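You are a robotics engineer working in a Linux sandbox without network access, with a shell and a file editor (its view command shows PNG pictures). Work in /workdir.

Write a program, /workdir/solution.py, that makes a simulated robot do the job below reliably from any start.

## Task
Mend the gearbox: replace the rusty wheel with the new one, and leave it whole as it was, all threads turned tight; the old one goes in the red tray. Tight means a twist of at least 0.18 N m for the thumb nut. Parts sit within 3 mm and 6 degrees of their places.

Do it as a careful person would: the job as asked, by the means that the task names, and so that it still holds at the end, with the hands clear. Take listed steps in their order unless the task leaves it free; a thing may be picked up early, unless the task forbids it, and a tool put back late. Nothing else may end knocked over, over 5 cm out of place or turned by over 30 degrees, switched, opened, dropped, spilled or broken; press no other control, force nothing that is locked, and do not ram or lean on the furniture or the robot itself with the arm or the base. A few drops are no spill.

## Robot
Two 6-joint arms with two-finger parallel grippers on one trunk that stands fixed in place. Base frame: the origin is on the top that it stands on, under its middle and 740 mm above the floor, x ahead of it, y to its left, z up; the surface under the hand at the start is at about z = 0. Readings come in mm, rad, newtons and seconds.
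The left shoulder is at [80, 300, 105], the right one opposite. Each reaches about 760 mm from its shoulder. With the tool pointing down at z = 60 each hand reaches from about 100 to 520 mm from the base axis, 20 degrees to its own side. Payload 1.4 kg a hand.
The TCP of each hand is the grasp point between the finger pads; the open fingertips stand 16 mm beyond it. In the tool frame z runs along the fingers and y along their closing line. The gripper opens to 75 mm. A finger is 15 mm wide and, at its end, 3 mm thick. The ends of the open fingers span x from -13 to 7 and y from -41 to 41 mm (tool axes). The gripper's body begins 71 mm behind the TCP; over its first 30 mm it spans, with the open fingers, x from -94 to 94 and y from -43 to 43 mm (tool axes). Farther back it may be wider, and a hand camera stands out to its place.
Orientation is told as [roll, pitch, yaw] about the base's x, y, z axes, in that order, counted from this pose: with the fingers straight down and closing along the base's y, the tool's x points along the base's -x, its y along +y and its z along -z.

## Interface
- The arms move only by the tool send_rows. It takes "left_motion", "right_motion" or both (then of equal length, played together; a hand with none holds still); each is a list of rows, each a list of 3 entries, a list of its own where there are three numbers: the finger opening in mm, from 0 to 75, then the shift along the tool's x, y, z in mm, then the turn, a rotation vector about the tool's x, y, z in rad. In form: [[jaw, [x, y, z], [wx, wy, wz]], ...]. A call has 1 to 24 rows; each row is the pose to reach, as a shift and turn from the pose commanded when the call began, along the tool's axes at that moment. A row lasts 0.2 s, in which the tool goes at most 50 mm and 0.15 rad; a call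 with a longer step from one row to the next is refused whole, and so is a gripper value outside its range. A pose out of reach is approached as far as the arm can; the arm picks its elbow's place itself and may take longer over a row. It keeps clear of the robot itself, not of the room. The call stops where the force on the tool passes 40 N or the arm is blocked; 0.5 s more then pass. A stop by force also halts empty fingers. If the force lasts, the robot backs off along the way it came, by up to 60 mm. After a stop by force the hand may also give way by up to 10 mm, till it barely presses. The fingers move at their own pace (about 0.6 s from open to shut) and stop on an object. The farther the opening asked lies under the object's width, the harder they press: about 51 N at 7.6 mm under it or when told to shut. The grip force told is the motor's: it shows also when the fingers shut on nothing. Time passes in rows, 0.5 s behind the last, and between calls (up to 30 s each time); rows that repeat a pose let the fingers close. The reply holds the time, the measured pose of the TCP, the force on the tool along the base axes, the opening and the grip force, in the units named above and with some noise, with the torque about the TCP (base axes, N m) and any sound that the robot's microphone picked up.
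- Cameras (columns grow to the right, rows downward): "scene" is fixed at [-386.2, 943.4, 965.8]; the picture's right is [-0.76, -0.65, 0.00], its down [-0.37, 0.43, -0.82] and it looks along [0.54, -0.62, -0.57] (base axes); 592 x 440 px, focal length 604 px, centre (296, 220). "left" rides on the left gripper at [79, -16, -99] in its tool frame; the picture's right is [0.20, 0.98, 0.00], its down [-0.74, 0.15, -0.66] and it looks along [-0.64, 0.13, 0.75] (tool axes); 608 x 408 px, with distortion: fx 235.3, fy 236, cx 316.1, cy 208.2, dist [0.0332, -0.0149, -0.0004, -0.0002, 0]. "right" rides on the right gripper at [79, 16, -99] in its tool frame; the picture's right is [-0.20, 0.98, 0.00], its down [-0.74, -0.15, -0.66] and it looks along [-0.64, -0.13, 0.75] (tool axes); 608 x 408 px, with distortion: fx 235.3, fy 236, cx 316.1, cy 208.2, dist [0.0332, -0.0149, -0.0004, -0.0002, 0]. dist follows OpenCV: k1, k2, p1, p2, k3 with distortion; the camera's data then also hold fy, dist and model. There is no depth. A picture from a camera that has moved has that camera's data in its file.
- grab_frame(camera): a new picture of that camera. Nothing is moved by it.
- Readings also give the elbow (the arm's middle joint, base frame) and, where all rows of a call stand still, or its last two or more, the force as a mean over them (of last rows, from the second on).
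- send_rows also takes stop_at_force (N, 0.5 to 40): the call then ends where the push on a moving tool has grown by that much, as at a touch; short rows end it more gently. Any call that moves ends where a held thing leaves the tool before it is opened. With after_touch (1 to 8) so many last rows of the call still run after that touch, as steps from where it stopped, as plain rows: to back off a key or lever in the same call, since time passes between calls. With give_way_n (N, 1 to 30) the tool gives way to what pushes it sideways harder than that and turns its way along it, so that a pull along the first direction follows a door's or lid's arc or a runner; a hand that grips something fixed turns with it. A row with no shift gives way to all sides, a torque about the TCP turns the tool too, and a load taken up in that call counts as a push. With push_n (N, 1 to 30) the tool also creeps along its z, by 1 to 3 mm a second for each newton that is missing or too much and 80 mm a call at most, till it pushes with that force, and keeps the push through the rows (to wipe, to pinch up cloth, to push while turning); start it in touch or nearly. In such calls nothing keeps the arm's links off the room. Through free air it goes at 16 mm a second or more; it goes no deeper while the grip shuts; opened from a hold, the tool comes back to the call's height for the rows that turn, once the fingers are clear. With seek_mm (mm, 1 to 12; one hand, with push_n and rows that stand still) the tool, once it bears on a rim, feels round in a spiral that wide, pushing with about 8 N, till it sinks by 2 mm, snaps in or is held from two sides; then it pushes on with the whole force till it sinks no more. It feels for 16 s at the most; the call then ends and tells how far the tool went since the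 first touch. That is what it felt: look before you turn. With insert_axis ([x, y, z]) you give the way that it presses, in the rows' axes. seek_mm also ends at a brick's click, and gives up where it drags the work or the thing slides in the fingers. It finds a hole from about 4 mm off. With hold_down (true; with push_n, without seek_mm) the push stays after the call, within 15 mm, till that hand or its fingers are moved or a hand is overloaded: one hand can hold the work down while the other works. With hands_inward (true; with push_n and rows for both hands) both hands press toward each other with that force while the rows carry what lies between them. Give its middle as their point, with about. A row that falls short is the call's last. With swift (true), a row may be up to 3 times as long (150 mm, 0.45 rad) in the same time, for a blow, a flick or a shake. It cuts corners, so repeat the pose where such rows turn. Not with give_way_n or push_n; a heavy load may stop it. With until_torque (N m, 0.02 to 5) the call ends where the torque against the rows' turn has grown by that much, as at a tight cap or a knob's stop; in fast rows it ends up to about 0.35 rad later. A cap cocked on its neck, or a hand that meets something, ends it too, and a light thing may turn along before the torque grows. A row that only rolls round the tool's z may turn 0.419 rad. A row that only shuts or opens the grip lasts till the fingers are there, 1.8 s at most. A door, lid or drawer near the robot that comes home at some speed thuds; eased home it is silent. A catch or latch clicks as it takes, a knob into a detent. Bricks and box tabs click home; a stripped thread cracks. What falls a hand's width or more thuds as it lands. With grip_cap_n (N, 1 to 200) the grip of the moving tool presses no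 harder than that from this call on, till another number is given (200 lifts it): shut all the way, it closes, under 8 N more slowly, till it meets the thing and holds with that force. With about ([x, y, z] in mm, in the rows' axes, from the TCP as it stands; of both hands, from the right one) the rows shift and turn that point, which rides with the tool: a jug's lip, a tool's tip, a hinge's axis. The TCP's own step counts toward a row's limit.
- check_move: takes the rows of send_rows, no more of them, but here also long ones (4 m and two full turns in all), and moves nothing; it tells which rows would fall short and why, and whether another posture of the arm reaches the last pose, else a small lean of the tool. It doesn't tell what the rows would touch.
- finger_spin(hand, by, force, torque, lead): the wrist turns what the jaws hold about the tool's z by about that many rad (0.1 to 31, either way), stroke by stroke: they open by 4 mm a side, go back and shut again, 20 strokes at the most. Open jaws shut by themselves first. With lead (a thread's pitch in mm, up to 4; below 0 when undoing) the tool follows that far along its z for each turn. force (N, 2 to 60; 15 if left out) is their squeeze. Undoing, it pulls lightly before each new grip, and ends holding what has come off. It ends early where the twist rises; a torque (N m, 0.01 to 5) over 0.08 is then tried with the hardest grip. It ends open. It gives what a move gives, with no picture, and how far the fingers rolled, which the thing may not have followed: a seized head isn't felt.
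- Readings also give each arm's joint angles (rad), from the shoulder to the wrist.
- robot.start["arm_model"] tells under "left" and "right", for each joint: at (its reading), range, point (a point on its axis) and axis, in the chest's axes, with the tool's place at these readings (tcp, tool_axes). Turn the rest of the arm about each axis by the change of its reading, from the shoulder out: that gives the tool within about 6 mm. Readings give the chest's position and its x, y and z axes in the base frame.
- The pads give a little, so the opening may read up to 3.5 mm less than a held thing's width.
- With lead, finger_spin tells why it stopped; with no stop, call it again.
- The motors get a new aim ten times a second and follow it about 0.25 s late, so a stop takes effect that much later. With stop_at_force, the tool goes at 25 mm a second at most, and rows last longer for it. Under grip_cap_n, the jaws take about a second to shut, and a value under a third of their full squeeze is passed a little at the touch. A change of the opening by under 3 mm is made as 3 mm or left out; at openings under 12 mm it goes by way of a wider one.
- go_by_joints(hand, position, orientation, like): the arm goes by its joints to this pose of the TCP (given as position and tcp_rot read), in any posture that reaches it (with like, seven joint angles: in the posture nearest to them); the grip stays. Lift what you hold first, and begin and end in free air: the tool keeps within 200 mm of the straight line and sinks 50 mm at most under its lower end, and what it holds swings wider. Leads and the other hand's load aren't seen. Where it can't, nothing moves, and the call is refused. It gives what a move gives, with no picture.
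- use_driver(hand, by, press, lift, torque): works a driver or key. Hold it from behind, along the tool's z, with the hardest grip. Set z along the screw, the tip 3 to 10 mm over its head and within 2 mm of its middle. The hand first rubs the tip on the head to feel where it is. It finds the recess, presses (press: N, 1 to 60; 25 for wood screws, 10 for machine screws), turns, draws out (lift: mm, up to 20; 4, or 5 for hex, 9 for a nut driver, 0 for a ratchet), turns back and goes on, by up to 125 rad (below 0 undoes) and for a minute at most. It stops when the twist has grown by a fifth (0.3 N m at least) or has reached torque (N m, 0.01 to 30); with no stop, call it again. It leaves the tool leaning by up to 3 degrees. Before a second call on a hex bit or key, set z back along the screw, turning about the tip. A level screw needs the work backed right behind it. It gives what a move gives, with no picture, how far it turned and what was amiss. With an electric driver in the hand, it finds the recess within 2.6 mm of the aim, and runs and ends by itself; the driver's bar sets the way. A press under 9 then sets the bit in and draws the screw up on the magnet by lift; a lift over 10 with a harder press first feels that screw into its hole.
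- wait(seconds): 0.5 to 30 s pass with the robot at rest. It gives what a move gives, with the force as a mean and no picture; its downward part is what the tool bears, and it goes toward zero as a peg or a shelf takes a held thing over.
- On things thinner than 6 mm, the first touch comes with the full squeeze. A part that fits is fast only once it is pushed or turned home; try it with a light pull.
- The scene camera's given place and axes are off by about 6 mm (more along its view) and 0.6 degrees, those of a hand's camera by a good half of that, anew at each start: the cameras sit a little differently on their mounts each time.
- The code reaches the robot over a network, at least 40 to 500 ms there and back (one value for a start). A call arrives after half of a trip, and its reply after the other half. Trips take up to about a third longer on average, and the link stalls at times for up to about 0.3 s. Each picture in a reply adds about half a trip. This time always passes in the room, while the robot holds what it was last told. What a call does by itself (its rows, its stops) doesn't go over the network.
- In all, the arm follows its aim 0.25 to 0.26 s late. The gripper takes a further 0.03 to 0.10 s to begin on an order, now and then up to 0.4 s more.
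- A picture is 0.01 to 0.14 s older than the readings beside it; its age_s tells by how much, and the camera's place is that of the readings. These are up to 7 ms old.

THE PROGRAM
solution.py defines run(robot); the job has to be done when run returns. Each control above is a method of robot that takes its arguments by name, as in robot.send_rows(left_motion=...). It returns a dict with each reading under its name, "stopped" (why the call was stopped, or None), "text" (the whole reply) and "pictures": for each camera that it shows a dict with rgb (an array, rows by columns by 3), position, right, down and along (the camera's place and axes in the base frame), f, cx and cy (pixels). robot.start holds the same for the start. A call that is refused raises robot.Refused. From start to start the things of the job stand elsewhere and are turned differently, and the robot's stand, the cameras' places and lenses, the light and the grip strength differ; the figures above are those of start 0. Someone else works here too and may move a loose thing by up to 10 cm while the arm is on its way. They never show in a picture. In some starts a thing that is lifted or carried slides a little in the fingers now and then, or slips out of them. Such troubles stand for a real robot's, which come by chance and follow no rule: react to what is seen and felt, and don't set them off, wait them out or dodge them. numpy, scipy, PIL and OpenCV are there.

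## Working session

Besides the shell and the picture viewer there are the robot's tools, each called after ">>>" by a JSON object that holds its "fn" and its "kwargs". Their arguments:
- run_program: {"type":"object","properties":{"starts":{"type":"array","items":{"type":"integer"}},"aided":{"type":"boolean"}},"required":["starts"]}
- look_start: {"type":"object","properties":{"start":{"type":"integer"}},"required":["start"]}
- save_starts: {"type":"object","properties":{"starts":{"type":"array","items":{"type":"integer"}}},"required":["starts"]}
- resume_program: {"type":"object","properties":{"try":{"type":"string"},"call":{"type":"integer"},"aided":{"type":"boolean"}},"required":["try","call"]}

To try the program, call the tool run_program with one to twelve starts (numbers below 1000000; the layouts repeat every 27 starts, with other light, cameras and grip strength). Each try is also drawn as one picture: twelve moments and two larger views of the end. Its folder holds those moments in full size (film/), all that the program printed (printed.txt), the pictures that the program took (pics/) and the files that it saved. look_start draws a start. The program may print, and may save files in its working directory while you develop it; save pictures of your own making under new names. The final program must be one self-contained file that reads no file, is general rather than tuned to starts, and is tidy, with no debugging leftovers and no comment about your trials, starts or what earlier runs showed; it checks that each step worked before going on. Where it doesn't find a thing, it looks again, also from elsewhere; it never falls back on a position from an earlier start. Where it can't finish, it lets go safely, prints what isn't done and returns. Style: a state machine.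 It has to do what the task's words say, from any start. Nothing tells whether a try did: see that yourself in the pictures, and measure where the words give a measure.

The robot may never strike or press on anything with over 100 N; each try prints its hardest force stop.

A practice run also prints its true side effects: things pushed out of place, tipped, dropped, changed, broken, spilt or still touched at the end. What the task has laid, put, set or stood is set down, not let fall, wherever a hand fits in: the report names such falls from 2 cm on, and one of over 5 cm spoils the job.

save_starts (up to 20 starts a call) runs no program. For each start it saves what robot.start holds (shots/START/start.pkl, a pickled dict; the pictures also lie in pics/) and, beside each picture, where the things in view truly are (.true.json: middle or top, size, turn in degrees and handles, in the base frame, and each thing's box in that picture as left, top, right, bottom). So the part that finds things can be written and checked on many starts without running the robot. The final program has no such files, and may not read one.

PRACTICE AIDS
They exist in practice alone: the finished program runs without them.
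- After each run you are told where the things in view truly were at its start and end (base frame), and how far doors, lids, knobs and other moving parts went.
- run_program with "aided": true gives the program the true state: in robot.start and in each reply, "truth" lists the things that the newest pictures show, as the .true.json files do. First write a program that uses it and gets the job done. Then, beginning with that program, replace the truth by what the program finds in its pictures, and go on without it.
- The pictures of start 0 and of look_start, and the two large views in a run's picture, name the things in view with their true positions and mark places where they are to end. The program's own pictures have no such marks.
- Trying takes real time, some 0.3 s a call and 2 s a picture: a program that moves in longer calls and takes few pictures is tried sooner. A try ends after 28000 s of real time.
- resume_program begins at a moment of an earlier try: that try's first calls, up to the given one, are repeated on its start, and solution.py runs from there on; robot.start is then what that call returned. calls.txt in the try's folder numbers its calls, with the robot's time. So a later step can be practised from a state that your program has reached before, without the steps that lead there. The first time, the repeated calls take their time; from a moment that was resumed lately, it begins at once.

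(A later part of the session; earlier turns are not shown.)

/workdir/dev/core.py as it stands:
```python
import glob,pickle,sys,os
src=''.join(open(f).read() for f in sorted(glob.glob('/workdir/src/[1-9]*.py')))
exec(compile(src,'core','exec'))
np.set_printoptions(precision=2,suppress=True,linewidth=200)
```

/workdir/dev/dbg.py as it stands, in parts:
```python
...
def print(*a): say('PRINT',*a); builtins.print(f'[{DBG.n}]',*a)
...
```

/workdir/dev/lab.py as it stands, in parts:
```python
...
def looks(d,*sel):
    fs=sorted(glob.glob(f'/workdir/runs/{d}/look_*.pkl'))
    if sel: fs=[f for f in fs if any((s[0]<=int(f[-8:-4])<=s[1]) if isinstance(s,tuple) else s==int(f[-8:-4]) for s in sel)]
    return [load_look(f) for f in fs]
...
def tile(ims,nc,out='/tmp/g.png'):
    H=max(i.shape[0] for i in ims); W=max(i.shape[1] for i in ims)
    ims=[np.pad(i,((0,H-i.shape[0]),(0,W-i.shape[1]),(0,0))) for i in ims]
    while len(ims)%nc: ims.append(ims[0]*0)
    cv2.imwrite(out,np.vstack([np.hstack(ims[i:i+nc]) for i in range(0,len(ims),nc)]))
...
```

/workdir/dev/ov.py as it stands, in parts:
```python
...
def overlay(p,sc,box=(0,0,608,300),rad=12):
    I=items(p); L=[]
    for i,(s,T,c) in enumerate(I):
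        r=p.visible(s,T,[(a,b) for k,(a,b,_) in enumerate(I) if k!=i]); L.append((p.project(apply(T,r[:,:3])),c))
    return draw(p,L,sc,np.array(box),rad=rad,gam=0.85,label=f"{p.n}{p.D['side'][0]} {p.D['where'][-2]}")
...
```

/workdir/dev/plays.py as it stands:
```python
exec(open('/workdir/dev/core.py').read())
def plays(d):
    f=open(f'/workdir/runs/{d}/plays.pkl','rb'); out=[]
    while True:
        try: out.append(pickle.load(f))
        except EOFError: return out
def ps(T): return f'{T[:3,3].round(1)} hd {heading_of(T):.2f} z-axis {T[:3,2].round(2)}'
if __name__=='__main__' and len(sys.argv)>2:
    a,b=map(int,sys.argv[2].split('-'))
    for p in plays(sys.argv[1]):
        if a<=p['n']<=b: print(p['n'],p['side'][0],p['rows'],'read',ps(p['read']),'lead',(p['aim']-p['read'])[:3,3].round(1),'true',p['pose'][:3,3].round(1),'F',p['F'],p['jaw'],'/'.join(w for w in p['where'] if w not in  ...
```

```bash
cd /workdir && python3 dev/plays.py 020_start81 449-454 | cut -c1-200; python3 dev/plays.py 020_start75 386-390 | cut -c1-200;  python3 dev/plays.py 020_start67 655-659 | cut -c1-200; grep -A4 "sink thumb nut.*True" runs/020_start{58,59,82}/log.txt | cut -c18-220; cat > /tmp/t2.py <<'EOF'
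exec(open('/workdir/dev/ov.py').read().split("if __name__")[0])
ims=[]
for p in looks('020_start81',448,(453,456))[:2]+looks('020_start67',652)+looks('020_start73',232,236,240):
    ims.append(overlay(p,1.6,(110,40,510,300),rad=8))
    print(p.n,[(t['name'],t['centre'],t['yaw'],t['tilt'],t['foot_top_z']) for t in p.D['truth'] if t['name'] in('thumb nut','rusty wheel')])
tile(ims,3)
EOF
python3 /tmp/t2.py
```

```text
449 r 3 read [ 209.8 -105.2   78.9] hd 0.43 z-axis [-0.01 -0.   -1.  ] lead [-1.1 -0.5 -2.2] true [ 213.1 -103.    77.8] F [0.5, -0.6, 0.9] 28.9 insert/sink/shift
450 r 3 read [ 209.9 -106.4   75.1] hd 0.43 z-axis [-0.01 -0.   -1.  ] lead [-1.2  0.7 -3.4] true [ 213.3 -104.2   74.1] F [0.4, -0.5, 2.2] 28.9 insert/sink/shift
451 r 3 read [ 210.  -106.3   75. ] hd 0.43 z-axis [-0.01 -0.   -1.  ] lead [-1.3  0.7 -6.5] true [ 213.4 -104.2   73.9] F [1.1, 1.8, 5.4] 28.9 insert/sink/shift
452 r 13 read [199.9 -91.9  73.2] hd 2.20 z-axis [-0.07  0.08 -0.99] lead [0. 0. 0.] true [203.4 -83.5  73.3] F [-0.4, 1.1, 0.2] 0.0 nuts_on/start_thread/twirl
453 r 2 read [200.7 -93.1  73.2] hd 2.20 z-axis [-0.07  0.08 -0.99] lead [-0.8  1.2  0. ] true [204.3 -84.5  73.4] F [-0.7, -0.2, -0.1] 14.1 <module>/run/work/recover/grip
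454 r 19 read [ 159.1 -129.4  147.1] hd 0.90 z-axis [ 0.07  0.11 -0.99] lead [-1.2  2.2  2.7] true [ 163.6 -126.   147.4] F [0.2, -0.3, -0.5] 74.9 glimpse/view/travel
386 l 24 read [246.3 110.6  73.8] hd -0.28 z-axis [ 0.06 -0.01 -1.  ] lead [ 1.9 -2.4 -3.9] true [239.4 108.9  72.8] F [0.5, -1.3, 2.9] 27.9 insert/sink/wiggle
387 l 2 read [246.4 110.7  73.6] hd -0.28 z-axis [ 0.06 -0.01 -1.  ] lead [ 1.8 -2.5 -5.8] true [239.5 109.   72.7] F [0.8, -0.9, 3.9] 27.9 insert/sink/shift
388 l 6 read [263.6 128.3  73.1] hd 1.34 z-axis [ 0.07  0.08 -0.99] lead [0. 0. 0.] true [254.6 124.5  71.8] F [0.0, 0.2, -0.5] 0.0 nuts_on/start_thread/twirl
389 l 2 read [266.9 127.6  73.7] hd 1.33 z-axis [ 0.09  0.08 -0.99] lead [-3.3  0.7 -0.6] true [257.8 123.7  72.4] F [1.1, 0.7, -0.5] 14.0 <module>/run/work/recover/grip
655 r 24 read [ 246.4 -218.    78.2] hd -0.18 z-axis [ 0.19  0.01 -0.98] lead [-2.4  2.2 -3.6] true [ 239.4 -232.7   75.8] F [1.2, 1.4, 6.9] 28.1 insert/sink/wiggle
656 r 3 read [ 246.6 -218.3   78. ] hd -0.18 z-axis [ 0.19  0.01 -0.98] lead [-2.6  2.5 -7.3] true [ 239.4 -233.1   75.4] F [-3.5, -2.0, 5.7] 28.1 insert/sink/shift
657 r 10 read [ 262.8 -200.6   75.5] hd 1.69 z-axis [ 0.07  0.14 -0.99] lead [0. 0. 0.] true [ 258.3 -217.9   73.4] F [-0.1, 0.0, 0.1] 0.0 nuts_on/start_thread/twirl
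658 r 2 read [ 267.6 -198.3   76.3] hd 1.70 z-axis [ 0.09  0.15 -0.99] lead [-4.8 -2.3 -0.8] true [ 263.2 -215.7   74.1] F [0.0, -0.5, -0.6] 13.8 <module>/run/work/recover/grip
659 r 19 read [ 264.8 -204.7  150.6] hd 0.44 z-axis [ 0.04  0.04 -1.  ] lead [1.4 1.4 0.3] true [ 259.7 -220.5  149.9] F [-2.3, -0.5, -1.1] 74.5 glimpse/view/travel
log.txt:[331 487s]   < sink thumb nut 54.20 6.00 = True l p=[282.4 124.   73.6] hd=-0.41 tilt=0.01 lead=[-0.5 -0.2 -6.6] F=[0.4, -0.7, 4.7] Mz=-0.01 jaw=28.5 under=55.3
log.txt-[332 489s]  < twirl [281.55 124.36  70.57] -0.41 1.43 = True l p=[281.4 124.6  72.9] hd=1.36 tilt=0.01 lead=[ 0.4 -0.2 -2.3] F=[5.2, -1.1, 1.5] Mz=-0.69 jaw=28.2
log.txt-[333 492s]  < twirl [281.55 124.36  70.57] 1.36 -2.77 -0.84 = True l p=[280.9 123.4  72.9] hd=-2.76 tilt=0.01 lead=[ 0.6  1.  -3.1] F=[1.4, -2.0, 3.9] Mz=0.08 jaw=27.9
log.txt-[335 494s]  < tug left = 0.00 l p=[280.7 123.6  72.7] hd=-2.77 tilt=0.01 lead=[ 0.8  0.8 -3.1] F=[0.1, -1.5, 1.2] Mz=0.02 jaw=27.9
log.txt-[335 494s]  > screw_down left thumb nut

log.txt:[428 623s]   < sink thumb nut 54.20 6.00 = True r p=[224.8 -12.6  74.2] hd=0.10 tilt=0.01 lead=[ 1.4  1.  -7. ] F=[2.1, 3.0, 5.5] Mz=-0.04 jaw=28.8 under=55.7
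log.txt-[429 625s]  < twirl [226.32 -13.3   71.25] 0.10 3.14 = True r p=[225.3 -12.4  74.8] hd=3.07 tilt=0.02 lead=[ 1.2 -1.  -3.6] F=[0.1, 4.1, 4.6] Mz=-0.77 jaw=28.5
log.txt-[430 628s]  < twirl [226.32 -13.3   71.25] 3.07 -0.96 -0.82 = True r p=[227.6 -13.7  72.7] hd=-0.96 tilt=0.00 lead=[-1.3  0.5 -2.3] F=[3.2, 4.6, 6.0] Mz=0.07 jaw=28.5
log.txt-[432 631s]  < tug right = 0.00 r p=[227.  -13.5  72.4] hd=-0.96 tilt=0.00 lead=[-0.7  0.3 -2. ] F=[3.1, 3.5, 5.0] Mz=-0.01 jaw=28.5
log.txt-[432 631s]  > screw_down right thumb nut

log.txt:[342 589s]   < sink thumb nut 54.20 6.00 = True l p=[314.6  41.4  73.8] hd=-0.82 tilt=0.07 lead=[ 0.4 -0.3 -6.5] F=[2.4, -1.6, 3.7] Mz=0.06 jaw=28.9 under=54.9
log.txt-[343 592s]  < twirl [314.73  41.18  70.76] -0.82 1.31 = True l p=[315.1  41.4  73.2] hd=1.24 tilt=0.01 lead=[-0.3 -0.5 -2.3] F=[3.7, -2.1, 2.6] Mz=-0.67 jaw=28.9
log.txt-[344 597s]  < twirl [314.73  41.18  70.76] 1.24 -2.79 -0.82 = True l p=[315.7  41.   72.9] hd=-2.78 tilt=0.01 lead=[-1.2  0.2 -3.1] F=[0.2, -1.2, -0.6] Mz=0.1 jaw=28.9
log.txt-[346 600s]  < tug left = 0.00 l p=[315.7  40.7  72.8] hd=-2.79 tilt=0.01 lead=[-1.   0.4 -2.7] F=[1.7, -3.2, 3.7] Mz=0.02 jaw=28.9
log.txt-[346 600s]  > screw_down left thumb nut

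log.txt:[430 769s]   < sink thumb nut 54.20 6.00 = True r p=[203.6 -55.9  73.2] hd=-0.06 tilt=0.00 lead=[-0.3 -0.2 -5.9] F=[1.3, 1.9, 4.7] Mz=-0.03 jaw=28.1 under=53.8
log.txt-[431 772s]  < twirl [202.88 -56.17  70.18] -0.06 3.14 = True r p=[204.3 -55.3  73.2] hd=3.09 tilt=0.01 lead=[-1.4 -0.6 -3. ] F=[0.1, 3.3, 5.1] Mz=-0.34 jaw=28.5
log.txt-[432 775s]  < twirl [202.88 -56.17  70.18] 3.09 -1.06 -0.84 = True r p=[202.6 -55.8  71.2] hd=-1.05 tilt=0.00 lead=[ 0.3 -0.4 -1.8] F=[2.2, 2.1, 3.1] Mz=0.07 jaw=28.1
log.txt-[434 778s]  < tug right = 0.00 r p=[203.3 -56.   71.2] hd=-1.06 tilt=0.01 lead=[-0.4 -0.2 -2. ] F=[1.3, 0.5, 3.4] Mz=0.01 jaw=28.1
log.txt-[434 778s]  > screw_down right thumb nut

log.txt:[366 581s]   < sink thumb nut 54.20 6.00 = True l p=[212.7  97.   73.7] hd=-0.70 tilt=0.00 lead=[ 0.5  0.5 -6.2] F=[1.5, -0.8, 5.4] Mz=-0.01 jaw=28.2 under=54.5
log.txt-[367 583s]  < twirl [213.17  97.49  70.74] -0.70 1.18 = True l p=[213.3  96.9  72.6] hd=1.10 tilt=0.02 lead=[ 0.   0.5 -1.8] F=[3.2, -3.5, 4.8] Mz=-0.59 jaw=28.9
log.txt-[368 586s]  < twirl [213.17  97.49  70.74] 1.10 -3.02 -0.84 = True l p=[214.8  97.   73. ] hd=-3.01 tilt=0.00 lead=[-1.5  0.4 -3.1] F=[0.5, -2.8, 3.1] Mz=0.12 jaw=28.8
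log.txt-[370 589s]  < tug left = 0.00 l p=[214.1  96.8  73. ] hd=-3.02 tilt=0.00 lead=[-0.7  0.5 -3. ] F=[1.6, -1.9, 3.8] Mz=0.03 jaw=28.6
log.txt-[370 589s]  > screw_down left thumb nut

log.txt:[432 706s]   < sink thumb nut 54.20 6.00 = True r p=[192.7 -49.   74. ] hd=0.35 tilt=0.00 lead=[-1.6  0.5 -6.6] F=[3.0, 2.4, 6.3] Mz=0.02 jaw=28.2 under=54.8
log.txt-[433 708s]  < twirl [192.79 -49.06  71.01] 0.35 3.18 = True r p=[192.9 -48.2  73.2] hd=3.11 tilt=0.02 lead=[-0.3 -1.  -2.4] F=[-1.6, 1.1, 1.0] Mz=-0.71 jaw=28.2
log.txt-[434 712s]  < twirl [192.79 -49.06  71.01] 3.11 -1.02 -0.84 = True r p=[192.7 -49.6  71.7] hd=-1.00 tilt=0.01 lead=[ 0.1  0.5 -1.7] F=[2.8, 2.7, 4.5] Mz=0.09 jaw=28.1
log.txt-[436 714s]  < tug right = 0.00 r p=[192.6 -49.9  71.7] hd=-1.01 tilt=0.01 lead=[ 0.1  0.8 -1.7] F=[1.5, 1.9, 3.6] Mz=0.03 jaw=28.1
log.txt-[436 714s]  > screw_down right thumb nut
448 [('thumb nut', [215.0, 43.0, 55.0], -25.0, 0, [46.0, 63.0]), ('thumb nut', [213.0, -105.0, 69.0], -66.0, 2, [60.0, 78.0]), ('rusty wheel', [327.0, -302.0, 21.0], -121.0, 0, [4.0, 38.0])]
455 [('thumb nut', [215.0, 43.0, 55.0], -25.0, 0, [46.0, 63.0]), ('thumb nut', [212.0, -105.0, 62.0], -94.0, 0, [54.0, 71.0]), ('rusty wheel', [327.0, -302.0, 21.0], -121.0, 0, [4.0, 38.0])]
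652 [('thumb nut', [286.0, -81.0, 55.0], 8.0, 0, [46.0, 63.0]), ('thumb nut', [252.0, -226.0, 66.0], -146.0, 2, [57.0, 76.0]), ('rusty wheel', [401.0, -443.0, 21.0], -148.0, 0, [4.0, 38.0])]
232 [('thumb nut', [336.0, 127.0, 9.0], -158.0, 0, [0.0, 17.0]), ('thumb nut', [345.0, -155.0, 9.0], -13.0, 0, [0.0, 17.0]), ('rusty wheel', [223.0, -31.0, 45.0], -86.0, 0, [28.0, 62.0])]
236 [('thumb nut', [336.0, 127.0, 9.0], -158.0, 0, [0.0, 17.0]), ('thumb nut', [345.0, -155.0, 9.0], -13.0, 0, [0.0, 17.0]), ('rusty wheel', [276.0, -346.0, 65.0], -116.0, 1, [48.0, 83.0])]
240 [('thumb nut', [336.0, 127.0, 9.0], -158.0, 0, [0.0, 17.0]), ('thumb nut', [345.0, -155.0, 9.0], -13.0, 0, [0.0, 17.0]), ('rusty wheel', [276.0, -349.0, 62.0], -116.0, 1, [45.0, 80.0])]
```

View /tmp/g.png

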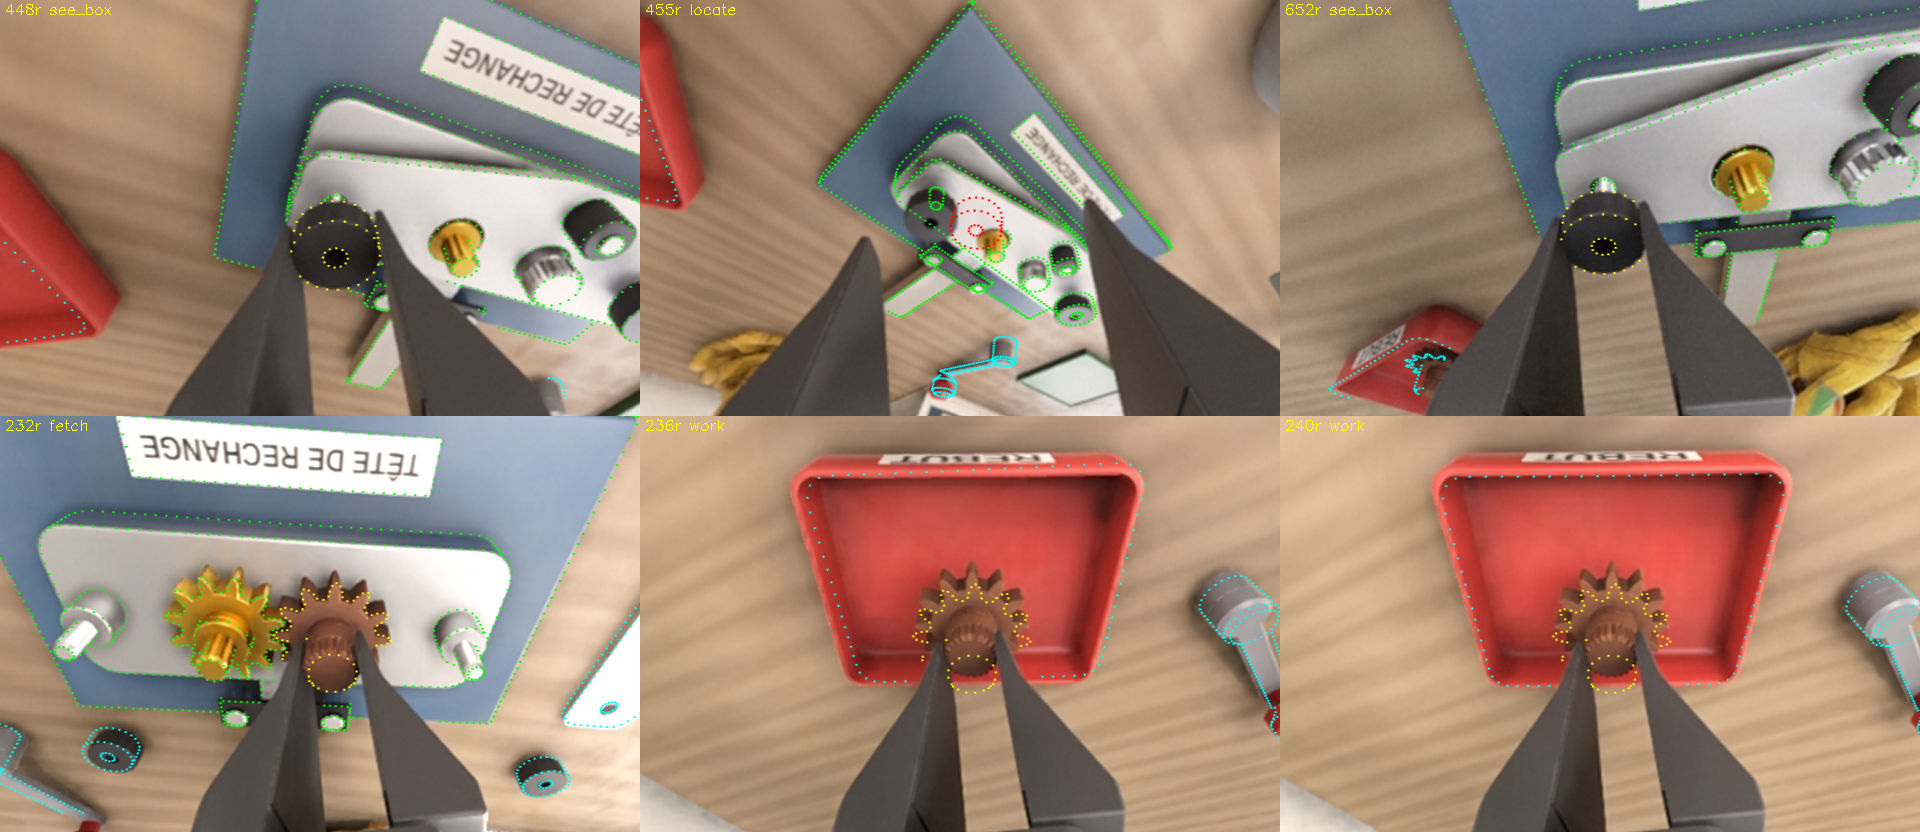

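```bash
cd /workdir && sed -n '/^\[4[5-9][0-9] /,/^\[5[2-4][0-9] /p' runs/020_start67/log.txt | grep -vE "find_box|twirl|regrip|squeeze" | cut -c1-210 | head -24; echo; grep -h -B3 "tug.*= [1-9]" runs/020_start*/log.txt | grep -E "twirl|tug" | sed -E 's/\[[0-9. -]+\] //; s/lead.*Mz/Mz/' | cut -c1-130 | head -16; echo; grep -B3 "refused" runs/020_start75/log.txt | cut -c1-200; grep -h -B1 "stopped on its way" runs/020_start{58,59,82,67}/log.txt | grep '!!' | cut -c1-220; grep -B14 "crank doesn't sit" runs/020_start63/log.txt | grep -v find_box | cut -c1-200
```

```text
[464 643s]   !! send_rows: stopped in row 4 (right hand): the torque grew by the amount asked; the commanded pose is now the measured one
[475 654s]   < tighten right thumb nut 2.48 = (1.82, True) r p=[283.7 -92.   63.9] hd=1.90 tilt=0.00 lead=[0.4 0.7 1.7] F=[-3.7, -6.4, 0.2] Mz=0.55 jaw=28.1
[478 656s]  < fit_mounted thumb nut . . . = (<-74.0,0.2,46.2 y-90.3 t0.1>, 0.60) 
[478 656s]  < sits thumb nut . = True 
[478 656s]  > pick thumb nut .
[478 656s]   > locate thumb nut
[478 656s]   < choose_grip thumb nut . (0.00, 0.19, -0.19, 0.38, 0.55) = (right, <0.0,0.0,19.5 y-105.0 t0.0>) 
[480 663s]   < travel right <345.1,-329.8,64.5 y-3.5 t0.5> 43 = None r p=[ 351.7 -329.2   66.1] hd=-0.03 tilt=0.01 lead=[-6.3 -1.  -1.7] F=[0.1, 0.3, 0.4] Mz=0.01 jaw=43.2
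[481 663s]   < spot thumb nut . = True <344.0,-332.1,-0.2 y97.9 t0.5> merit 0.82
[485 666s]   < spot thumb nut . = True <343.3,-331.1,-0.5 y92.7 t0.5> merit 0.85
[490 670s]   < spot thumb nut . = True <342.9,-331.1,-0.9 y89.5 t0.4> merit 0.74
[490 670s]   < close_in right thumb nut <0.0,0.0,19.5 y-105.0 t0.0> = True r p=[ 342.9 -331.4   19. ] hd=-0.22 tilt=0.01 lead=[-6.  -2.7  0.8] F=[-3.8, 1.2, -0.4] Mz=-0.09 jaw=43.2
[492 671s]   < fit_held thumb nut . = 0.46 grip at [-0.1   0.01  0.54] axis [0. 0.] yaw 101.9
[493 673s]   < draw_up thumb nut 10.95 = True r p=[ 340.9 -332.    30.4] hd=-0.22 tilt=0.00 lead=[-4.  -1.8  3.7] F=[0.4, 0.2, -2.3] Mz=-0.01 jaw=28.1 under=10.3
[493 673s]  > insert thumb nut <74.0,0.0,46.2 y-150.0 t0.0> 54.20
[494 676s]   < travel right <241.6,-233.0,96.0 y1.5 t0.0> = None r p=[ 248.1 -235.7   96.1] hd=0.05 tilt=0.00 lead=[-6.7  2.6 -0.2] F=[1.6, -1.1, 0.7] Mz=0.03 jaw=28.1
[495 676s]   < fit_held thumb nut . = 0.51 grip at [-0.26 -0.1   0.81] axis [-0.01  0.  ] yaw 97.6 SLID
[505 683s]   < fit_held thumb nut . = 0.57 grip at [-0.38  0.01  0.33] axis [-0.06 -0.  ] yaw 94.3 SLID
[514 690s]   < fit_held thumb nut . = 0.51 grip at [-0.68  0.07  0.12] axis [-0.11 -0.01] yaw 90.6 SLID
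[523 697s]   < fit_held thumb nut . = 0.55 grip at [-0.82  0.07  0.27] axis [-0.11 -0.01] yaw 90.5

[110 185s]   < twirl -2.76 1.44 0.48 = True l p=[284.1 126.3  73.6] hd=1.43 tilt=0.01 Mz=-0.07 jaw=27.9
[111 186s]   < tug left = 7.37 l p=hd=1.44 tilt=0.01 Mz=-0.05 jaw=27.9
[173 304s]   < twirl -0.96 3.14 0.66 = True r p=[228.3 -11.2  74.5] hd=3.13 tilt=0.01 Mz=-0.02 jaw=28.8
[174 306s]   < tug right = 4.64 r p=hd=3.14 tilt=0.01 Mz=-0.04 jaw=28.8
[105 226s]   < twirl -2.79 1.31 0.66 = True l p=[315.2  40.8  72. ] hd=1.30 tilt=0.01 Mz=-0.07 jaw=28.9
[106 227s]   < tug left = 5.45 l p=hd=1.31 tilt=0.01 Mz=-0.01 jaw=28.9
[161 344s]   < twirl -1.06 3.14 0.84 = True r p=[205.  -52.5  74.1] hd=3.13 tilt=0.01 Mz=-0.07 jaw=28.1
[162 346s]   < tug right = 4.90 r p=hd=3.14 tilt=0.01 Mz=-0.01 jaw=28.1
[95 168s]   < twirl -3.32 0.88 0.84 = True l p=[152.2  39.1  72.7] hd=0.86 tilt=0.01 Mz=-0.05 jaw=28.1
[96 169s]   < tug left = 6.38 l p=hd=0.87 tilt=0.01 Mz=-0.01 jaw=28.1
[159 288s]   < twirl -1.01 3.19 0.48 = True r p=[ 160.2 -106.6   73.7] hd=-3.10 tilt=0.01 Mz=-0.07 jaw=28.8
[160 290s]   < tug right = 6.00 r p=hd=-3.09 tilt=0.01 Mz=0.02 jaw=28.8
[117 247s]   < twirl -1.28 2.82 0.66 = True r p=[290.5 -96.3  73.4] hd=2.82 tilt=0.01 Mz=-0.03 jaw=28.6
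[118 248s]   < tug right = 5.45 r p=hd=2.82 tilt=0.01 Mz=-0.02 jaw=28.6
[172 382s]   < twirl -1.88 2.32 0.84 = True r p=[ 326.  -239.9   74.2] hd=2.32 tilt=0.01 Mz=-0.05 jaw=28.3
[173 384s]   < tug right = 6.41 r p=hd=2.32 tilt=0.01 Mz=0.01 jaw=28.3

[119 204s]   < find_box . = (<230.4,34.5,0.2 y-95.5 t0.0>, 0.60) 
[123 207s]   < find_box . = (<231.2,34.1,0.1 y-95.5 t0.1>, 0.60) 
[123 207s]   < close_in right thumb nut <0.0,0.0,19.5 y120.0 t0.0> = True r p=[224.  -38.3  65.4] hd=0.43 tilt=0.00 lead=[-0.8 -0.7  0.3] F=[0.3, -0.1, -0.5] Mz=0.04 jaw=42.6
[124 208s] PRINT Trouble with 'take off the thumb nuts': send_rows was refused: row 5 steps farther than a row can; nothing moved.
[585 873s]    !! send_rows: left hand out of reach, approached as far as the arm can: row 3 (row 3: the arm would meet the other arm; short by 6.0 mm and 0.0 rad)
[563 1021s]    !! send_rows: left hand out of reach, approached as far as the arm can: row 4 (row 4: the arm can't take that pose from this posture; short by 4.0 mm and 0.0 rad)
[590 965s]    !! send_rows: left hand out of reach, approached as far as the arm can: row 5 (row 5: the arm would meet the other arm; short by 14.0 mm and 0.017 rad)
[710 977s]    !! send_rows: left hand out of reach, approached as far as the arm can: row 15 (row 15: the arm would meet the other arm; short by 10.0 mm and 0.017 rad) | the left forearm leant on something, up to 11 N | 
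[781 1146s]    !! send_rows: right hand out of reach, approached as far as the arm can: row 4 (row 4: the arm would meet the other arm; short by 11.0 mm and 0.017 rad) | stops so far: 1
[782 1147s]    !! send_rows: right hand out of reach, approached as far as the arm can: row 3 (row 3: the arm would meet the other arm; short by 18.0 mm and 0.035 rad) | stops so far: 1
[533 808s]   < sink crank 49.00 20 = True l p=[156.6 -54.5  69.6] hd=-0.22 tilt=0.03 lead=[ -1.7  -0.7 -20. ] F=[1.5, -1.6, 12.5] Mz=0.02 jaw=24.7 under=48.8
[539 814s]  < fit_mounted crank . . . = (<21.4,0.4,52.1 y-0.1 t1.2>, 0.44) 
[539 814s]  < sits crank . = False 
[540 814s]  < fit_mounted crank . . . = (<21.4,0.2,51.7 y-0.2 t1.0>, 0.42) 
[540 814s]  < sits crank . = False 
[541 814s]  < fit_mounted crank . . . = (<21.4,0.3,51.7 y-0.2 t1.1>, 0.43) 
[541 814s]  < sits crank . = False 
[543 822s]  < travel left <173.3,-9.3,150.0 y-114.6 t20.1> 75.00 = None l p=[173.1  -9.2 145.4] hd=-1.95 tilt=0.35 lead=[ 0.2 -0.1  4.7] F=[-0.8, -0.6, 0.1] Mz=0.03 jaw=74.6
[544 822s]  < fit_mounted crank . . . = (<21.4,-0.2,51.7 y1.6 t1.0>, 0.46) 
[544 822s]  < sits crank . = False 
[544 822s] PRINT Trouble with 'put the crank back': the crank doesn't sit in its place.
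```

```bash
cd /workdir && wc -l src/*.py && cat src/10_geom.py src/20_shape.py src/30_parts.py
```

```text
  110 src/10_geom.py
  107 src/20_shape.py
   72 src/30_parts.py
  244 src/40_vision.py
  305 src/50_arm.py
  257 src/60_cell.py
  322 src/70_moves.py
  173 src/80_fit.py
  183 src/90_job.py
 1773 total
"""Swap the rusty wheel of the gearbox for the new one.

Lengths are mm, angles rad, poses 4x4 matrices. The gearbox's frame lies on the table midway
between its two studs, x along them, y toward its handle. Every part has a frame of its own
at the middle of its underside.
"""
from collections import Counter
from enum import Enum
from functools import cached_property, lru_cache

import cv2
import numpy as np
from scipy.spatial.transform import Rotation

# ---------------------------------------------------------------- geometry

UP = np.array([0.0, 0.0, 1.0])
DOWN = np.diag([-1.0, 1.0, -1.0])


def rodrigues(w):
    return cv2.Rodrigues(np.asarray(w, float))[0]


def rotvec(R):
    return Rotation.from_matrix(R).as_rotvec()


def rot_z(angle):
    return rodrigues(UP * angle)


def frame(R=np.eye(3), p=(0, 0, 0)):
    T = np.eye(4)
    T[:3, :3], T[:3, 3] = R, p
    return T


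def flat(x, y, z=0.0, yaw=0.0):
    return frame(rot_z(yaw), (x, y, z))


def inverse(T):
    return frame(T[:3, :3].T, -T[:3, :3].T @ T[:3, 3])


def apply(T, points):
    return np.asarray(points, float) @ T[:3, :3].T + T[:3, 3]


def shifted(T, shift):
    return frame(T[:3, :3], T[:3, 3] + shift)


def raised(T, height):
    return shifted(T, UP * height)


def turned(T, w, about):
    R = rodrigues(w)
    return frame(R, about - R @ about) @ T


def gap(A, B):
    """Shift and turn, along the outer axes, that take pose A to pose B."""
    return np.r_[B[:3, 3] - A[:3, 3], rotvec(B[:3, :3] @ A[:3, :3].T)]


def nudged(T, step):
    return frame(rodrigues(step[3:]) @ T[:3, :3], T[:3, 3] + step[:3])


def norm(v):
    return np.linalg.norm(v, axis=-1)


def unit(v):
    return v / np.maximum(norm(v), 1e-9)[..., None]


def wrap(angle, period=2 * np.pi):
    return (angle + period / 2) % period - period / 2


def yaw_of(T):
    return np.arctan2(T[1, 0] - T[0, 1], T[0, 0] + T[1, 1])


def pointing(p, heading, lean=0.0):
    """A tool's pose: fingers down, camera on the side opposite the heading, fingertips leant toward it."""
    return frame(rot_z(heading) @ rodrigues([0, -lean, 0]) @ DOWN, p)


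def heading_of(tool):
    return yaw_of(tool[:3, :3] @ DOWN)


def tilt_of(T):
    return np.arccos(min(abs(T[2, 2]), 1))


def lattice(*axes):
    return np.stack(np.meshgrid(*axes, indexing="ij"), -1).reshape(-1, len(axes))


def proper(R):
    u, _, vt = np.linalg.svd(R)
    return u @ vt


# ---------------------------------------------------------------- shapes

def circle(radius, centre=(0, 0), n=24, phase=0.0):
    a = np.arange(n) * 2 * np.pi / n + phase
    return np.c_[centre[0] + radius * np.cos(a), centre[1] + radius * np.sin(a)]


def rect(x0, x1, y0, y1):
    return np.array([[x0, y0], [x1, y0], [x1, y1], [x0, y1]], float)


def rounded(corners, radius, n=4):
    corners, out = np.asarray(corners, float), []
    for a, b, c in zip(np.roll(corners, 1, 0), corners, np.roll(corners, -1, 0)):
        first = np.arctan2(*(b - a)[::-1])
        bend = (np.arctan2(*(c - b)[::-1]) - first) % (2 * np.pi)
        half = first + bend / 2
        middle = b + radius / np.cos(bend / 2) * np.array([-np.sin(half), np.cos(half)])
        out += [middle + radius * np.array([np.sin(t), -np.cos(t)])
                for t in first + bend * np.linspace(0, 1, n)]
    return np.array(out)


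class Shape:
    """Points along a thing's edges, and the convex solids that it is made of."""

    def __init__(self):
        self.rows, self.solids, self.hulls = [], [], []

    @cached_property
    def table(self):
        """One row a point: place, tangent, the normals of both faces, is it a crease, weight."""
        return np.array(self.rows).reshape(-1, 14)

    @cached_property
    def skin(self):
        """Points all over the edges of the solids."""
        pairs = [pair for a, b in self.hulls
                 for pair in (*zip(a, b), *zip(a, np.roll(a, 1, 0)), *zip(b, np.roll(b, 1, 0)))]
        points = np.vstack([np.linspace(a, b, 2 + int(norm(b - a) / 7)) for a, b in pairs])
        return points[np.unique((points / 4).round(), axis=0, return_index=True)[1]]

    @cached_property
    def probes(self):
        """Points inside the shape, and points a little way outside it."""
        grid = lattice(*[np.arange(low - 11, high + 11, 3.0) for low, high in zip(self.skin.min(0), self.skin.max(0))])
        grid = np.random.default_rng(0).permutation(grid[grid[:, 2] > 0])
        depth = self.distance(grid)
        around = grid[(depth > 5) & (depth < 10)][:900]
        return grid[depth < -0.9][:70], around[norm(around[:, None] - self.skin).min(1) > 5]

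    def edge(self, a, b, face1, face2, weight, step, crease=False):
        if weight > 0:
            n = max(1, int(norm(b - a) / step + 0.513))
            rest = np.r_[unit(b - a), face1, face2, crease or face1 @ face2 < 0.8, weight]
            self.rows += [np.r_[a + t * (b - a), rest] for t in (np.arange(n) + 0.5) / n]

    def loft(self, rings, weights=None, sides=1.0, step=3.0):
        """Adds the solid between convex outlines, given with their heights from below."""
        V = [np.c_[outline, np.full(len(outline), float(z))] for outline, z in rings]
        n = len(V[0])
        self.hulls += zip(V, V[1:])
        walls = [unit(np.cross(np.roll(a, -1, 0) - a, b - a)) for a, b in zip(V, V[1:])]
        for a, b, f in zip(V, V[1:], walls):
            self.solids.append((np.vstack([f, UP, -UP]), np.r_[(f * a).sum(1), b[0, 2], -a[0, 2]]))
            for i in range(n):
                self.edge(a[i], b[i], f[i - 1], f[i], sides, min(step, 3.0))
        faces = [np.tile(-UP, (n, 1))] + walls + [np.tile(UP, (n, 1))]
        for k, a in enumerate(V):
            for i in range(n):
                self.edge(a[i], a[(i + 1) % n], faces[k][i], faces[k + 1][i],
                          1.0 if weights is None else weights[k], step)
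        return self

    def prism(self, outline, z0, z1, foot=1.0, top=1.0, **options):
        return self.loft([(outline, z0), (outline, z1)], (foot, top), **options)

    def block(self, outline, z0, z1):
        return self.prism(outline, z0, z1, foot=0, top=0, sides=0)

    def mark(self, outline, z, weight=1.0, step=3.0, face=UP):
        V = np.c_[outline, np.full(len(outline), float(z))]
        for a, b in zip(V, np.roll(V, -1, 0)):
            self.edge(a, b, face, face, weight, step, True)
        return self

    def facing(self, eye):
        t = self.table
        view = unit(eye - t[:, :3])
        f1, f2 = (view * t[:, 6:9]).sum(1), (view * t[:, 9:12]).sum(1)
        return (f1 * f2 < 0) | ((t[:, 12] > 0) & (np.minimum(f1, f2) > 0))

    def hides(self, points, eye, grow):
        hidden = np.zeros(len(points), bool)
        for A, b in self.solids:
            d0, d1 = points @ A.T - b - grow, A @ eye - b - grow
            t = d0 / np.where(d0 == d1, 1e-9, d0 - d1)
            enter = np.where((d0 > 0) & (d1 <= 0), t, 0).max(1)
            leave = np.where((d0 <= 0) & (d1 > 0), t, 1).min(1)
            hidden |= (leave > enter) & ~((d0 > 0) & (d1 > 0)).any(1)
        return hidden

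    def distance(self, points):
        """At most the distance of each point from the shape; below zero inside it."""
        return np.min([(points @ A.T - b).max(-1) for A, b in self.solids], 0)


# ---------------------------------------------------------------- the gearbox and its parts

STUDS, AXLE, SHAFT, KNOB = (-74.0, 74.0), -21.25, 21.25, (-21.3, -25.9)
TOOTH = np.pi / 6
THREAD = 1.25


def housing_shape():
    s = Shape()
    s.prism(rect(-119.5, 119.5, -74.4, 74.4), 0, 10.6, foot=0.5, step=4)
    s.mark(rect(-55.3, 55.3, -65.3, -46.9), 10.6, step=4)
    s.prism(rounded(rect(-89.8, 89.8, -33.8, 33.8), 13), 10.6, 27.2, foot=0.3, step=4)
    s.prism(rect(-12.7, 12.7, 33.8, 149.8), 18, 23.3, foot=0, step=4)
    s.prism(rect(-33.1, 33.1, 49.1, 66.8), 23.3, 27.6, foot=0)
    for x in (-25.1, 25.1):
        s.prism(circle(5.6, (x, 58), 12), 27.6, 31.1, foot=0)
    for x in STUDS:
        s.prism(circle(9.25, (x, 0), 16), 27.2, 41.6, foot=0.3, top=0.5, sides=0.5)
        s.loft([(circle(r, (x, 0), 12), z) for r, z in ((4, 41.6), (4, 57), (3.05, 58))], (0, 0, 1))
    return s.prism(circle(3.8, (AXLE, 0), 12), 27.2, 43, foot=0, top=0.5, sides=0.5)


def toothed_shape():
    s = Shape().block(circle(17.2, n=12, phase=TOOTH / 2), 0, 11.1)
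    flank = np.array([(17.2, -2.8), (21.3, -2.1), (23.7, -0.8), (23.7, 0.8), (21.3, 2.1), (17.2, 2.8)])
    teeth = [flank @ rot_z(k * TOOTH)[:2, :2].T for k in range(12)]
    s.mark(np.vstack(teeth), 11.1, step=2.5)
    s.hulls.append(tuple(np.c_[circle(23.7), np.full(24, z)] for z in (0, 11.1)))
    return s


def wheel_shape():
    return toothed_shape().loft([(circle(r, n=16), z) for r, z in ((10.4, 11.1), (10.2, 32), (8.8, 34))], (0, 0.5, 0.5))


def brass_shape():
    s = toothed_shape().prism(circle(10.8, n=16), 11.1, 19.4, foot=0, top=0.5, sides=0.5)
    return s.prism(circle(5, n=12), 19.4, 35.5, foot=0, top=0.5, sides=0.5)


def cover_shape():
    s = Shape()
    outline = [(-90.1, -15.3), (-35.3, -38.2), (-7.3, -38.2), (90.1, -16.5), (90.1, 21.7), (-90.1, 21.7)]
    s.prism(rounded(outline, 7.3, 3), 0, 4.1, foot=0.5, step=4)
    for x, radius in ((STUDS[0], 4.45), (STUDS[1], 4.45), (AXLE, 11.1), (SHAFT, 11.1)):
        s.mark(circle(radius, (x, 0), 16), 4.1)
    s.prism(circle(8.8, KNOB, 16), 4.1, 19.5)
    return s.prism(circle(4.3, KNOB, 12), 19.5, 22, foot=0)


def nut_shape():
    return Shape().block(circle(8, n=12), 0, 5.6).prism(circle(14.6), 5.6, 17).mark(circle(4.2, n=12), 17)


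def crank_shape():
    s = Shape().loft([(circle(r), z) for r, z in ((13.05, 0), (13.05, 24), (11.1, 26.2))], (1, 0.7, 0.5))
    s.prism(rect(-7.1, 7.1, 11, 103), 17, 23.2, foot=0, step=4, sides=0)
    knob = ((7, 29), (14.65, 36.7), (14.65, 48.5), (10.65, 52.7))
    return s.loft([(circle(r, (0, 97.2), 16), z) for r, z in knob], (0, 0.5, 0.5, 1))


def tray_shape():
    s = Shape().mark(rounded(rect(-67.2, 67.2, -52.5, 52.5), 10), 31.5, step=6)
    for x0, x1, y0, y1 in ((-67, 67, -52, -48), (-67, 67, 48, 52), (-67, -63, -52, 52), (63, 67, -52, 52)):
        s.block(rect(x0, x1, y0, y1), 0, 31)
    return s.block(rect(-64, 64, -49, 49), 0, 4)


def pole_shape():
    return Shape().block(circle(55, n=12), 0, 90).block(circle(30, n=12), 90, 400)
```

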